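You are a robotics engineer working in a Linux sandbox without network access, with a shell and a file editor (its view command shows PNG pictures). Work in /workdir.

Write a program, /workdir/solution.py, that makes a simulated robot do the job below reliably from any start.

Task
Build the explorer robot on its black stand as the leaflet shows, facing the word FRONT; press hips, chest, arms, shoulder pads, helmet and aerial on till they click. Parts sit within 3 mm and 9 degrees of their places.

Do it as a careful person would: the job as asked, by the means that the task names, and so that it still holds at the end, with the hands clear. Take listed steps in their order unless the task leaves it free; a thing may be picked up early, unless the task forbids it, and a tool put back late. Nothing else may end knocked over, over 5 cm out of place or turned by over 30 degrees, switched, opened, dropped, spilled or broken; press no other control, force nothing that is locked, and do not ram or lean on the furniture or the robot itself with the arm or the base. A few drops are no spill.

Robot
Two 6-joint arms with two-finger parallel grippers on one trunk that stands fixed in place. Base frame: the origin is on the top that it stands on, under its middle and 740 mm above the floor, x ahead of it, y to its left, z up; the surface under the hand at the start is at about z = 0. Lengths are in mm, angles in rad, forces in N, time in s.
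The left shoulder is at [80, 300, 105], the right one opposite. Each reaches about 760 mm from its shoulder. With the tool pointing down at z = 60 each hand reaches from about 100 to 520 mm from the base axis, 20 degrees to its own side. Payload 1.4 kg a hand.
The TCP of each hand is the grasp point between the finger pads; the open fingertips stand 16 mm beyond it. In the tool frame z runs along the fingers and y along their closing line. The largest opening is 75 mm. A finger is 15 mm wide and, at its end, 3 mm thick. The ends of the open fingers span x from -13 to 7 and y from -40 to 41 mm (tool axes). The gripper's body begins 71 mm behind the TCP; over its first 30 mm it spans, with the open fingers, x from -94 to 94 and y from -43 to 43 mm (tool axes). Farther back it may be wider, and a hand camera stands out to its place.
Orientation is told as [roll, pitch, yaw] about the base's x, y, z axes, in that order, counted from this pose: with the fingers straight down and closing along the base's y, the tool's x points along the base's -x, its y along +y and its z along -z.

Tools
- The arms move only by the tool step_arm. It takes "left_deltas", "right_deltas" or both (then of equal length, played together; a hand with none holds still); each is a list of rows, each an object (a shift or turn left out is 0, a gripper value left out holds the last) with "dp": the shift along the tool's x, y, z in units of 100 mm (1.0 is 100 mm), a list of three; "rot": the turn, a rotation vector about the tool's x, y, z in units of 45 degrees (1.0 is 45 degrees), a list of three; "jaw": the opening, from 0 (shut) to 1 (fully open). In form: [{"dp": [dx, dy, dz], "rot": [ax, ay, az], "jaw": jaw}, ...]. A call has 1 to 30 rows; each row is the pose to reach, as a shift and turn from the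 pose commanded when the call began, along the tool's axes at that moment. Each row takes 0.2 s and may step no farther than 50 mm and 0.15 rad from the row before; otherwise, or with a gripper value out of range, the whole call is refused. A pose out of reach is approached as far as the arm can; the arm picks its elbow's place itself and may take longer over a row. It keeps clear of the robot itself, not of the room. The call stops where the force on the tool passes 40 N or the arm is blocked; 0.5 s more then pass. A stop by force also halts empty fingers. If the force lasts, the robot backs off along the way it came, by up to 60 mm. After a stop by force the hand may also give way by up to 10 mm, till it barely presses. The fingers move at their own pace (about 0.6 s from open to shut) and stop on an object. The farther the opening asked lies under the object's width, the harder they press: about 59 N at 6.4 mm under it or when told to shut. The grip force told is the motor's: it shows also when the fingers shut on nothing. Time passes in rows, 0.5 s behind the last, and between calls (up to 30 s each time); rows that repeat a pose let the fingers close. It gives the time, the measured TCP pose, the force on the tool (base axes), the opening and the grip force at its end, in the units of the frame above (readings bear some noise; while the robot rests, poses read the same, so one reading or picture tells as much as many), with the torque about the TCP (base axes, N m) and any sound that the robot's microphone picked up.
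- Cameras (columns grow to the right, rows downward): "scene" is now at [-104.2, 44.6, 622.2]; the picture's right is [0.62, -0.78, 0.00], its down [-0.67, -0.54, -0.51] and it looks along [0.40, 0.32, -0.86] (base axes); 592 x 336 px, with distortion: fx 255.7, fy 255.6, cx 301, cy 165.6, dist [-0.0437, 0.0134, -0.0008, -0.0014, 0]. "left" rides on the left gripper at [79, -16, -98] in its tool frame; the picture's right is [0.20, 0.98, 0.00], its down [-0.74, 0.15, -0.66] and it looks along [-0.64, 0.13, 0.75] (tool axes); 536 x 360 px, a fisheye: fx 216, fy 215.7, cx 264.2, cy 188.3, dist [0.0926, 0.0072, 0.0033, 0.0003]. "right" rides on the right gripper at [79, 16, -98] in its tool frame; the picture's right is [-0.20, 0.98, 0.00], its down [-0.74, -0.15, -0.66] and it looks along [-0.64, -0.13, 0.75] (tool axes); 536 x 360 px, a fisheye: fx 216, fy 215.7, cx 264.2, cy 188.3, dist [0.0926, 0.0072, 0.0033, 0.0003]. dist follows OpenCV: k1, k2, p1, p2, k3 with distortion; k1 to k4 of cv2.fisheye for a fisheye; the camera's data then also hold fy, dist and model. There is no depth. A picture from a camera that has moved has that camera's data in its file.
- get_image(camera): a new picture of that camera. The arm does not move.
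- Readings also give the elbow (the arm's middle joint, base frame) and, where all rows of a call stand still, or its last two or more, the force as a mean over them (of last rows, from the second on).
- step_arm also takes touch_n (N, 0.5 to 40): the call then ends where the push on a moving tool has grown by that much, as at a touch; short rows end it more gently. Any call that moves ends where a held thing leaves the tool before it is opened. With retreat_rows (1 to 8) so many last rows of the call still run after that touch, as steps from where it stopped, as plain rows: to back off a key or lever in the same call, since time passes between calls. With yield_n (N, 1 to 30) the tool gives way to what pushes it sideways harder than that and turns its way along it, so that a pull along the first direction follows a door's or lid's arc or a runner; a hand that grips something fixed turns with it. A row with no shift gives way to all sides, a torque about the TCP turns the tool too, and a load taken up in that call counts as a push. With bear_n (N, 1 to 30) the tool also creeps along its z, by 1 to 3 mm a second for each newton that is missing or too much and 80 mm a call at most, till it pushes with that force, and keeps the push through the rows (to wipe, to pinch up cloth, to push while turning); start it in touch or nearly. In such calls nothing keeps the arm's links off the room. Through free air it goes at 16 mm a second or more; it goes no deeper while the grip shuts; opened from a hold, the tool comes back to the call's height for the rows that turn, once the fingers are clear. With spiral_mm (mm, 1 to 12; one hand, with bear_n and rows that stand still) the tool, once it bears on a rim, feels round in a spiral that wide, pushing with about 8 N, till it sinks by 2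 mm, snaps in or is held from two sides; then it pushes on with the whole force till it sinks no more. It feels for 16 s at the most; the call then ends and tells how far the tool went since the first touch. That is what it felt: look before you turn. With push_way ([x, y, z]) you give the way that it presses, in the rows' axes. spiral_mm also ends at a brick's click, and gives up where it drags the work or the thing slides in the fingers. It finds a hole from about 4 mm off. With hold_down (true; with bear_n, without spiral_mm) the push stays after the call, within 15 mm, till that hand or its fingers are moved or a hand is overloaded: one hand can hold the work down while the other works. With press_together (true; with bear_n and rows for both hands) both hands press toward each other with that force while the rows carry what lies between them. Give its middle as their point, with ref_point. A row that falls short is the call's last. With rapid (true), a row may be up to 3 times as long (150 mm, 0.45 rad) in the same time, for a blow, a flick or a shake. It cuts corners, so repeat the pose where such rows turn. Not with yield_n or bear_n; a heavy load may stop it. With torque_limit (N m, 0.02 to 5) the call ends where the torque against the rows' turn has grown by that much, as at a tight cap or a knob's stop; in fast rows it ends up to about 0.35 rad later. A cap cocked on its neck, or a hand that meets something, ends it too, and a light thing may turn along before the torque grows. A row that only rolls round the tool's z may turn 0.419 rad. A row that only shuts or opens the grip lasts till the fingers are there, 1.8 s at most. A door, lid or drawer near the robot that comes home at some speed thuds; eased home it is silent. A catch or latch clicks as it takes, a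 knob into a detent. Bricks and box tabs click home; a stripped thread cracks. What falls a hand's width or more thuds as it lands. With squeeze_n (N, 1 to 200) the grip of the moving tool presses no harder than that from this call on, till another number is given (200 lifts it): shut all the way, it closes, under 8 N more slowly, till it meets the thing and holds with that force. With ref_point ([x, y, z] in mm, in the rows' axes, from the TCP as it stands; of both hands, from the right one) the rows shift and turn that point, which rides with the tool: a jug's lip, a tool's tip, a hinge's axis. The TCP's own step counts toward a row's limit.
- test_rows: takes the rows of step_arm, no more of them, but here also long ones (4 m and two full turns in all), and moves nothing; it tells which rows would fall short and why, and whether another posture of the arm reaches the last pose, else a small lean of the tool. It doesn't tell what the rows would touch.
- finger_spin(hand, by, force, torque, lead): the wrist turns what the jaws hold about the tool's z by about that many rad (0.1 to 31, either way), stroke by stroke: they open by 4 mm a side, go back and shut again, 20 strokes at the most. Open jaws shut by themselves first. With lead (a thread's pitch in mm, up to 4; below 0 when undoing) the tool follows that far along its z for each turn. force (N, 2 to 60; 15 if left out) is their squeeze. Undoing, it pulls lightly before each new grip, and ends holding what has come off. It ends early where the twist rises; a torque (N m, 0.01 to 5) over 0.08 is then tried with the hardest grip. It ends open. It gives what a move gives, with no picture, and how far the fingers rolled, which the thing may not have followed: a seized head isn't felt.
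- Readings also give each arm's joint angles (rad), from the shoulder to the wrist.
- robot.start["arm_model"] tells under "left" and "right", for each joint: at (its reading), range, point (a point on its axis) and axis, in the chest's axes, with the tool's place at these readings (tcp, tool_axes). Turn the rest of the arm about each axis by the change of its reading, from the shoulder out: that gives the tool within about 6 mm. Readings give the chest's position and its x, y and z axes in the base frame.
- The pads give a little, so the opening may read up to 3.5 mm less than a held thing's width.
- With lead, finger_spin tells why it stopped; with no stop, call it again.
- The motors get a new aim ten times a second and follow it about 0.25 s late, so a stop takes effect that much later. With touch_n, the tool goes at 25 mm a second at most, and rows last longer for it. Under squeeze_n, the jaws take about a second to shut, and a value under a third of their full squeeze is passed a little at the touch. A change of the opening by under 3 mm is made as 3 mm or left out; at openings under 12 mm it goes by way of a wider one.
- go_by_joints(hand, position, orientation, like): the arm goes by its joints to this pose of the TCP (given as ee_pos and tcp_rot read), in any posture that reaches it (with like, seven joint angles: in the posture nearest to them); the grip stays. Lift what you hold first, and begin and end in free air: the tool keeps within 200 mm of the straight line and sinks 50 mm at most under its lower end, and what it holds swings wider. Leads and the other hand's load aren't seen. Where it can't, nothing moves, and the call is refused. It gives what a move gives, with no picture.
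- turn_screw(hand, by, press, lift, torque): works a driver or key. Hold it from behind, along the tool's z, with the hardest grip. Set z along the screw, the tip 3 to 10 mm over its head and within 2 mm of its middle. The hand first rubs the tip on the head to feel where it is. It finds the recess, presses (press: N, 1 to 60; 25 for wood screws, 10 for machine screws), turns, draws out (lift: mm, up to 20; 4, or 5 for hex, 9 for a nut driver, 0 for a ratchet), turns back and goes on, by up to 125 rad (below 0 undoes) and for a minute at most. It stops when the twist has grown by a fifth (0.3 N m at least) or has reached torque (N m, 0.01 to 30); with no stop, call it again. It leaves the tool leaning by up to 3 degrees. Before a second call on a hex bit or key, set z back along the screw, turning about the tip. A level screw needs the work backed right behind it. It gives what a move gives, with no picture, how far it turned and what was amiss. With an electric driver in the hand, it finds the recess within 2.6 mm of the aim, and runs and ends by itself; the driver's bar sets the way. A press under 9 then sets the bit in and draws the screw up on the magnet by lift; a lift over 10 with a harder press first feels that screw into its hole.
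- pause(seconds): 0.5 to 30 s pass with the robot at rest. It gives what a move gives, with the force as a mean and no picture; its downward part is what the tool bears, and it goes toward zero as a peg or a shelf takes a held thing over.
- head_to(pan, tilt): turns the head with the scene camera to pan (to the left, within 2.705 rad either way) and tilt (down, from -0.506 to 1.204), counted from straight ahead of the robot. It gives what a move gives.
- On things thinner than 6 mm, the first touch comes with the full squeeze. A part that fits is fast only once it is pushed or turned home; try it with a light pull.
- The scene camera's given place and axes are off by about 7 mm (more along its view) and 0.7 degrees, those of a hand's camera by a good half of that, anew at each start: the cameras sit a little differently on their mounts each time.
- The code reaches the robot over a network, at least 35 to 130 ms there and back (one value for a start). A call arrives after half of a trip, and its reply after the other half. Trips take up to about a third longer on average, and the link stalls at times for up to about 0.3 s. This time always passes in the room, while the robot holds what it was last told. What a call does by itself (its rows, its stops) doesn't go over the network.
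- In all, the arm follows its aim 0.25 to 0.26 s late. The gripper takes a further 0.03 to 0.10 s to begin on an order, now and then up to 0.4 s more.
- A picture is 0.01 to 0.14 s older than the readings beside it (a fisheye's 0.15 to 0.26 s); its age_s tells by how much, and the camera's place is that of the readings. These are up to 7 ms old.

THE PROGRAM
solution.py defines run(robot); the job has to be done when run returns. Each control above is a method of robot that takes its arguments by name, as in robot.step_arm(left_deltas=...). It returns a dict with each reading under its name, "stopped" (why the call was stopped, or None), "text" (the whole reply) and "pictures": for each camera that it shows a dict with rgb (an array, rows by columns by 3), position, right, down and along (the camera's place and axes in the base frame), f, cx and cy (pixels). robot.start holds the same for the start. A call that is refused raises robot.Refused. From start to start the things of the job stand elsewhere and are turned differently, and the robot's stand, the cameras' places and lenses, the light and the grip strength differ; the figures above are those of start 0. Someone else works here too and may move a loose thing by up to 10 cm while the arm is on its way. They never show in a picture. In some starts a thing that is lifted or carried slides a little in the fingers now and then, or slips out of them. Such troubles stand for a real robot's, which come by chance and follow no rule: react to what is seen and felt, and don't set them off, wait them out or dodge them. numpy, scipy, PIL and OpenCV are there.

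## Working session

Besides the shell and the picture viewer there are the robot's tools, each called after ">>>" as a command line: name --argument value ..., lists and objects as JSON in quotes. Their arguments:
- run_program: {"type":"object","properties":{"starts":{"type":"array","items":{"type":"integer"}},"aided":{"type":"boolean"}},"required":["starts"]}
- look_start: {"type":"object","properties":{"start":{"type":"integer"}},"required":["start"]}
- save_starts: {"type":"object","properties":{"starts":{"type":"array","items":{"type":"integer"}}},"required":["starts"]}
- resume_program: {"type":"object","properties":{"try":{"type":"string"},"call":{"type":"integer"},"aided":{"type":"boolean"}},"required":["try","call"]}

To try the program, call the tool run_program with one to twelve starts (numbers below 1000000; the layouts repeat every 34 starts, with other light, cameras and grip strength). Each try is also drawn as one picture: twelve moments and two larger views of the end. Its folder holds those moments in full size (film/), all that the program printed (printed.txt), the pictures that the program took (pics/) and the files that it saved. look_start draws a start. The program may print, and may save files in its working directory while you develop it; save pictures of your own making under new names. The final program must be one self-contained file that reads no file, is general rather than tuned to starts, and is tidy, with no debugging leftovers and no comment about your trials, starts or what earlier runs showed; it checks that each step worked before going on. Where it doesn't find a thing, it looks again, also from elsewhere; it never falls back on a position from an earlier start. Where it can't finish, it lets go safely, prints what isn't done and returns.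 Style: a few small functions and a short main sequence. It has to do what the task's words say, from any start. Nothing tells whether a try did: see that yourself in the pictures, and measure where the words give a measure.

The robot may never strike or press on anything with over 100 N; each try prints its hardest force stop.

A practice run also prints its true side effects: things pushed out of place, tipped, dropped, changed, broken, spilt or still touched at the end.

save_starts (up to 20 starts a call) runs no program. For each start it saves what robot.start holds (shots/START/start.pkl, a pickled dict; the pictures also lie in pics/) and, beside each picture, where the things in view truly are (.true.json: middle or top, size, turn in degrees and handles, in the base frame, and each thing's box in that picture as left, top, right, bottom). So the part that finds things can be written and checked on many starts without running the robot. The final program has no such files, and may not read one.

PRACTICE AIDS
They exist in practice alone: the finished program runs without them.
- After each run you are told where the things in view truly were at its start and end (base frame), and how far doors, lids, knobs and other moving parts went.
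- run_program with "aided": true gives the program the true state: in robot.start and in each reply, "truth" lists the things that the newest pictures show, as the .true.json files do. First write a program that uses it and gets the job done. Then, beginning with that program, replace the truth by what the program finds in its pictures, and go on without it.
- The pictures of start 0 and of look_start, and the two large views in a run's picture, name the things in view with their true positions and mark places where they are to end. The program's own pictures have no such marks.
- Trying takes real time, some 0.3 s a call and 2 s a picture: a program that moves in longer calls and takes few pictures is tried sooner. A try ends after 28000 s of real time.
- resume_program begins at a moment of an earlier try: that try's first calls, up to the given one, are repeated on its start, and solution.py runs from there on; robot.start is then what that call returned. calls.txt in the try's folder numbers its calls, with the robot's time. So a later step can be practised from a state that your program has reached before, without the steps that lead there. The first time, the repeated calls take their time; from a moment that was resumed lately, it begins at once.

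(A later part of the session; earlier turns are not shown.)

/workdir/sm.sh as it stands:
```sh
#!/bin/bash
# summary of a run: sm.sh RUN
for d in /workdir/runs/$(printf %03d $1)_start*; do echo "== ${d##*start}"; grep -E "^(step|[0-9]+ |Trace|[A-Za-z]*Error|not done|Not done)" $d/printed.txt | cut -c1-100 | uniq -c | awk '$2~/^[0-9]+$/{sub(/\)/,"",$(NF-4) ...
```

>>> run_program --starts '[145,68,47]'

```text
start 145: the program ran to its end; ended at 1409 s after 667 calls; force stops 0; side effects: none; picture: runs/066_start145/film.png
truly, at the start (base frame, mm): purple boot middle [328.0, 375.0, 8.0], turned -150.0 degrees; white shin middle [533.0, 204.0, 22.0], turned -144.0 degrees; grey thigh middle [478.0, 352.0, 18.0], turned -120.0 degrees; purple boot middle [313.0, 193.0, 8.0], turned -114.0 degrees; white shin middle [281.0, 286.0, 22.0], turned -155.0 degrees; grey thigh middle [380.0, 89.0, 18.0], turned -129.0 degrees; black waist middle [529.0, 475.0, 8.0], turned -165.0 degrees; blue air tank middle [290.0, 91.0, 23.0], turned -111.0 degrees; blue air tank middle [298.0, 47.0, 23.0], turned -165.0 degrees; grey backpack middle [259.0, 132.0, 11.0], turned -162.0 degrees; flag middle [236.0, -78.0, 47.0], turned -135.0 degrees; yellow lantern middle [202.0, -21.0, 33.0], turned -135.0 degrees; white hip block middle [376.0, 460.0, 25.0], turned -171.0 degrees; purple chest middle [645.0, 343.0, 29.0], turned -149.0 degrees; white arm middle [448.0, 500.0, 38.0], turned -133.0 degrees; white arm middle [122.0, 101.0, 38.0], turned -157.0 degrees
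truly, at the end (base frame, mm): purple boot middle [411.0, 238.0, 24.0], turned -135.0 degrees; white shin middle [415.0, 234.0, 54.0], turned -134.0 degrees; grey thigh middle [416.0, 233.0, 94.0], turned -135.0 degrees; purple boot middle [441.0, 268.0, 24.0], turned -135.0 degrees; white shin middle [445.0, 263.0, 54.0], turned -135.0 degrees; grey thigh middle [446.0, 262.0, 94.0], turned -136.0 degrees; black waist middle [431.0, 247.0, 140.0], turned 44.0 degrees; blue air tank middle [442.0, 212.0, 190.0], turned -93.0 degrees; flag middle [429.0, 309.0, 164.0], turned -140.0 degrees; yellow lantern middle [359.0, 238.0, 149.0], turned -83.0 degrees; white hip block middle [430.0, 249.0, 137.0], turned -135.0 degrees; purple chest middle [440.0, 239.0, 178.0], turned -135.0 degrees; white arm middle [451.0, 298.0, 154.0], turned -135.0 degrees; white arm middle [381.0, 228.0, 154.0], turned -135.0 degrees; orange shoulder pad middle [404.0, 220.0, 200.0], turned 45.0 degrees; orange shoulder pad middle [459.0, 275.0, 200.0], turned -134.0 degrees
7  0.53 15.5   0.19 27.49]
  turn -6.0 8
  H 0.22 99.1
  S 0.4 101.3 [ 0.55 -0.65 -0.04  0.96] at [-0.17 -4.5  15.76] rot [-0.6  -0.41  0.05]
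  H 0.27 94.2
  S 0.47 95.2 [ 0.04 -0.03  0.01 -0.29] at [ 0.62 -4.8   4.27] rot [-0.36 -0.25  0.34]
  engaged [ 0.36 -0.72 -2.6 ] [  0.16  -1.79 -12.57] [-0.7  0.7 -0.5]
  H 0.25 78.2
  S 0.33 72.5 [-0.06  0.14  0.02 -0.02] at [  1.17  -0.37 -13.17] rot [-1.39 -2.91 -0.06]
  down [2.12 0.82 7.88] [ 1.3 -0.1  0.4] rot [ 0.54 -0.36 -0.14]
  mounted 0.27 [-0.3   0.27 -1.64 -0.33 -0.38  1.25]
  faces 3 -6.92
  plan 2.840429 w 8 lean 32.88
  seen flag 0.18 [-0.07  0.04  0.01  0.21  0.44 -0.57]
  rod 0.31 [ 0.75  0.25  0.25  0.33 -1.03  0.36] [0.01 0.01 0.01] [-0.02 -0.02  1.  ]
   short [ 0.73  0.5  -1.04]
  gripped -1.2 share 0.21 in hand [-0.23  0.05  1.79  8.45  0.27 12.37]
  turn 0.0 4
  down [0.05 0.39 3.58] [-1.   0.  -0.9] rot [ 0.1   0.06 -0.38]
  mounted 0.27 [-0.06  0.09 -1.62 -0.06 -0.06 -2.31]
  faces 3 -5.31
the explorer robot is built

start 68: the program ran to its end; ended at 1346 s after 635 calls; force stops 0; side effects: none; picture: runs/066_start68/film.png
truly, at the start (base frame, mm): purple boot middle [432.0, 398.0, 8.0], turned -150.0 degrees; white shin middle [371.0, 360.0, 22.0], turned -132.0 degrees; grey thigh middle [486.0, 357.0, 18.0], turned 178.0 degrees; purple boot middle [256.0, 282.0, 8.0], turned -158.0 degrees; white shin middle [322.0, 179.0, 22.0], turned -136.0 degrees; grey thigh middle [411.0, 103.0, 18.0], turned -113.0 degrees; black waist middle [532.0, 445.0, 8.0], turned -150.0 degrees; blue air tank middle [335.0, 97.0, 23.0], turned -137.0 degrees; blue air tank middle [266.0, 46.0, 23.0], turned -163.0 degrees; grey backpack middle [200.0, 112.0, 11.0], turned -136.0 degrees; flag middle [236.0, -78.0, 47.0], turned -135.0 degrees; yellow lantern middle [202.0, -21.0, 33.0], turned -135.0 degrees; white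 hip block middle [426.0, 515.0, 25.0], turned -114.0 degrees; purple chest middle [637.0, 381.0, 29.0], turned -147.0 degrees; white arm middle [512.0, 569.0, 38.0], turned -129.0 degrees; white arm middle [96.0, 132.0, 38.0], turned -163.0 degrees
truly, at the end (base frame, mm): purple boot middle [441.0, 266.0, 24.0], turned -137.0 degrees; white shin middle [415.0, 233.0, 54.0], turned -136.0 degrees; grey thigh middle [416.0, 232.0, 94.0], turned 133.0 degrees; purple boot middle [411.0, 237.0, 24.0], turned -137.0 degrees; white shin middle [445.0, 262.0, 54.0], turned -137.0 degrees; grey thigh middle [447.0, 261.0, 94.0], turned -136.0 degrees; black waist middle [431.0, 246.0, 140.0], turned -136.0 degrees; blue air tank middle [439.0, 210.0, 189.0], turned -132.0 degrees; flag middle [434.0, 308.0, 164.0], turned -138.0 degrees; yellow lantern middle [359.0, 240.0, 149.0], turned -66.0 degrees; white hip block middle [430.0, 247.0, 137.0], turned -137.0 degrees; purple chest middle [439.0, 238.0, 177.0], turned -137.0 degrees; white arm middle [454.0, 295.0, 154.0], turned -138.0 degrees; white arm middle [381.0, 229.0, 154.0], turned -138.0 degrees; orange shoulder pad middle [403.0, 220.0, 199.0], turned -140.0 degrees; orange shoulder pad middle [460.0, 272.0, 199.0], turned 43.0 degrees
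9 -0.46  0.84] [ 0.1 -0.4  1.7] rot [ 0.29 -0.4   0.1 ]
  mounted 0.41 [-0.01 -0.2  -0.01  0.21 -0.03 -0.56]
19 flag (call 607) wall 953 cpu 192
  plan 3.7763295 w 8 lean 30.87
  seen flag 0.12 [-1.22  0.41  0.03  1.03  0.35  1.38]
  rod 0.27 [ 1.02  0.21 -0.13  0.05 -0.51  0.14] [-0.01  0.04  0.  ] [-0.05 -0.05  1.  ]
   short [ 2.23  0.56 -0.65]
   short [ 0.93  1.81 -0.78]
  gripped -1.3 share 0.21 in hand [ 2.45 -1.5  -0.63  7.32  0.51 10.17]
  turn 0.0 4
  H 0.16 106.7
  S 0.36 131.1 [-0.11 -0.93 -0.36  0.14] at [ 1.25 -3.18 17.27] rot [-0.59 -0.43 -0.2 ]
  H 0.19 97.3
  S 0.31 127.5 [-0.   -0.28 -0.03 -0.2 ] at [ 2.11 -2.97  2.59] rot [-0.35 -0.46  0.03]
  engaged [ 0.58 -0.83 -0.92] [-0.22 -0.19 -8.47] [-0.4 -0.5  0.5]
  H 0.18 87.1
  S 0.3 135.2 [-0.07 -0.07 -0.03  0.31] at [-0.3  -0.11 -8.15] rot [-1.43 -1.8  -0.05]
  down [0.55 0.25 3.82] [ 1.1 -0.5  1.6] rot [-0.27 -0.35 -0.03]
  mounted 0.26 [-0.08  0.14 -0.28 -0.09 -0.03  1.1 ]
  faces 3 -1.43
the explorer robot is built

start 47: the program ran to its end; ended at 1717 s after 733 calls; force stops 0; side effects: none; picture: runs/066_start47/film.png
truly, at the start (base frame, mm): purple boot middle [409.0, 368.0, 8.0], turned -118.0 degrees; white shin middle [512.0, 349.0, 22.0], turned -150.0 degrees; grey thigh middle [594.0, 291.0, 18.0], turned -127.0 degrees; purple boot middle [353.0, 316.0, 8.0], turned -144.0 degrees; white shin middle [349.0, 180.0, 22.0], turned -128.0 degrees; grey thigh middle [403.0, 126.0, 18.0], turned -144.0 degrees; black waist middle [552.0, 417.0, 8.0], turned -133.0 degrees; blue air tank middle [317.0, 67.0, 23.0], turned -123.0 degrees; blue air tank middle [245.0, 144.0, 23.0], turned -120.0 degrees; grey backpack middle [297.0, 123.0, 11.0], turned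 -105.0 degrees; flag middle [236.0, -78.0, 47.0], turned -135.0 degrees; yellow lantern middle [202.0, -21.0, 33.0], turned -135.0 degrees; white hip block middle [449.0, 513.0, 25.0], turned -149.0 degrees; purple chest middle [653.0, 379.0, 29.0], turned -124.0 degrees; white arm middle [609.0, 497.0, 38.0], turned -138.0 degrees; white arm middle [101.0, 110.0, 38.0], turned -158.0 degrees
truly, at the end (base frame, mm): purple boot middle [441.0, 268.0, 24.0], turned -135.0 degrees; white shin middle [415.0, 234.0, 54.0], turned -134.0 degrees; grey thigh middle [416.0, 233.0, 94.0], turned -135.0 degrees; purple boot middle [411.0, 239.0, 24.0], turned -134.0 degrees; white shin middle [445.0, 264.0, 54.0], turned -139.0 degrees; grey thigh middle [446.0, 263.0, 94.0], turned -135.0 degrees; black waist middle [431.0, 248.0, 140.0], turned -136.0 degrees; blue air tank middle [468.0, 236.0, 190.0], turned -122.0 degrees; blue air tank middle [441.0, 213.0, 190.0], turned -52.0 degrees; grey backpack middle [454.0, 225.0, 172.0], turned -139.0 degrees; flag middle [431.0, 308.0, 164.0], turned -134.0 degrees; yellow lantern middle [359.0, 239.0, 149.0], turned -88.0 degrees; white hip block middle [430.0, 249.0, 137.0], turned -135.0 degrees; purple chest middle [440.0, 239.0, 178.0], turned -135.0 degrees; white arm middle [451.0, 298.0, 154.0], turned -135.0 degrees; white arm middle [381.0, 228.0, 154.0], turned -135.0 degrees
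 0.16 -0.67  0.62] [0.5 0.  0.9] rot [0.13 0.02 0.11]
  mounted 0.41 [ 0.    0.2   0.18 -0.2   0.01 -0.27]
19 flag (call 706) wall 1108 cpu 336
  plan 4.039386 w 8 lean 31.47
  seen flag 0.14 [ 0.76  0.48 -0.01  0.15  0.1   0.62]
  rod 0.28 [-1.18 -0.57 -0.01 -0.32  0.63 -0.13] [-0.02  0.04  0.  ] [-0.04 -0.05  1.  ]
   short [0.95 1.35 0.81]
   short [0.9  1.45 0.57]
  gripped -1.3 share 0.16 in hand [-0.97  0.09 -0.01 11.92  1.01 20.88]
  turn 0.0 8
  H 0.24 106.2
  S 0.44 108.8 [ 0.08 -0.06  0.01 -1.42] at [ 2.54 -0.04 19.94] rot [-0.34 -0.22 -0.09]
  H 0.23 101.9
  S 0.4 101.7 [ 0.01  0.08  0.02 -0.43] at [ 2.83 -2.23  3.95] rot [-0.35 -0.34  0.17]
  engaged [ 1.25  0.41 -8.68] [  1.88   0.05 -17.03] [-1.5  0.3 -0.5]
  H 0.23 80.2
  S 0.38 93.9 [ 0.06 -0.11 -0.01  0.1 ] at [  1.04  -0.92 -16.54] rot [-2.81 -2.45  0.14]
  down [ 0.25 -1.16  7.74] [ 2.1 -0.5  0.8] rot [-0.26  0.01  0.21]
  mounted 0.2 [ 0.02 -0.03 -1.95  0.21  0.2  -0.09]
  faces 3 -2.48
the explorer robot is built
```

```bash
cd /workdir && ./sm.sh 66; grep -E "laid|drawn|pinch|carried" runs/066_start*/printed.txt | cut -c1-200; python3 - <<'E'
from PIL import Image
ims=[Image.open(f'/workdir/runs/066_start{s}/film.png') for s in (145,68,47)]
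print(ims[0].size)
E
ls runs/066_start145 runs/066_start145/film
```

```text
== 145
0:26 1:43 2:63 3:81 4:111 5:128 6:145 
    step 7: the helmet does not stand where it was put
7:250 8:270 9:298 10:356 
    step 11: the left arm does not stand where it was put
11:436 12:460 13:498 14:517 15:537 16:557 17:581 18:604 19:625 
== 47
0:26 1:44 
    step 2: the boot or a part near it is not where it was
2:93 3:111 4:129 5:147 6:166 7:190 8:208 9:237 
    step 10: the grip on the aerial is wrong
10:339 11:434 12:460 13:501 14:520 15:540 16:561 17:585 
    step 18: stopped in row 14 (left hand): the held thing left the tool; the commanded pose is now the
18:687 19:706 
== 68
0:26 1:45 2:63 3:81 4:100 5:118 6:136 7:163 8:218 9:243 10:324 11:416 12:441 13:480 14:498 15:517 16:535 17:557 18:588 19:607 
runs/066_start145/printed.txt:  laid 14.321151 [-2.2   0.92 -0.7  -0.    0.43  0.26] [-195.64  -41.51    0.  ]
runs/066_start145/printed.txt:  drawn [-196.94  -44.59   -6.78   -0.27    0.77   -0.21]
runs/066_start145/printed.txt:  pinch aerial 3.52 tilt -0.59 tip z 17.28 4.5984726 4.9 by 126.0 miss [ 0.2  -0.72 -0.17]
runs/066_start145/printed.txt:  carried 4.6 14.8 [-1.17  0.13  1.78]
runs/066_start47/printed.txt:  pinch aerial 5.84 tilt -0.67 tip z 19.16 3.9830933 3.4 by 126.0 miss [ 1.18 -0.28  0.53]
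runs/066_start47/printed.txt:  carried 3.4 23.3 [0.38 0.   1.87]
runs/066_start47/printed.txt:  laid 4.2877016 [ 9.55  4.88 -8.14 -1.85  6.03  0.95] [-192.67  -53.65    0.  ]
runs/066_start47/printed.txt:  drawn [-191.17  -52.91   -4.06   -2.19    7.57    0.67]
runs/066_start47/printed.txt:  pinch aerial 3.95 tilt 0.0 tip z 7.04 14.161179 13.8 by 126.0 miss [1.55 0.88 1.7 ]
runs/066_start47/printed.txt:  carried 13.4 15.1 [1.3  0.81 2.26]
runs/066_start47/printed.txt:  pinch aerial 3.86 tilt 0.0 tip z 4.53 14.626099 15.5 by 126.0 miss [ 0.53  1.73 -0.75]
runs/066_start47/printed.txt:  carried 15.1 14.6 [ 0.82 -0.86  0.54]
runs/066_start68/printed.txt:  laid 9.847138 [ 0.15 -0.2   0.    0.14  0.34 -0.36] [-105.9   -56.43    0.  ]
runs/066_start68/printed.txt:  drawn [-106.69  -53.49   -5.26    0.31    0.76   -0.19]
runs/066_start68/printed.txt:  pinch aerial 9.17 tilt -0.69 tip z 18.18 5.459778 5.4 by 126.0 miss [-1.58 -1.56 -4.28]
runs/066_start68/printed.txt:  carried 5.4 16.2 [ 2.2   0.11 -4.68]
(1280, 1000)
runs/066_start145:
calls.txt
film
film.png
log.pkl
pics
printed.txt
solution.py
state0.pkl
state1.pkl
state10.pkl
state11.pkl
state12.pkl
state13.pkl
state14.pkl
state15.pkl
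state16.pkl
state17.pkl
state18.pkl
state19.pkl
state2.pkl
state3.pkl
state4.pkl
state5.pkl
state6.pkl
state7.pkl
state8.pkl
state9.pkl

runs/066_start145/film:
00_0s.png
01_66s.png
02_109s.png
03_157s.png
04_230s.png
05_331s.png
06_428s.png
07_613s.png
08_840s.png
09_1038s.png
10_1215s.png
11_1409s.png
```

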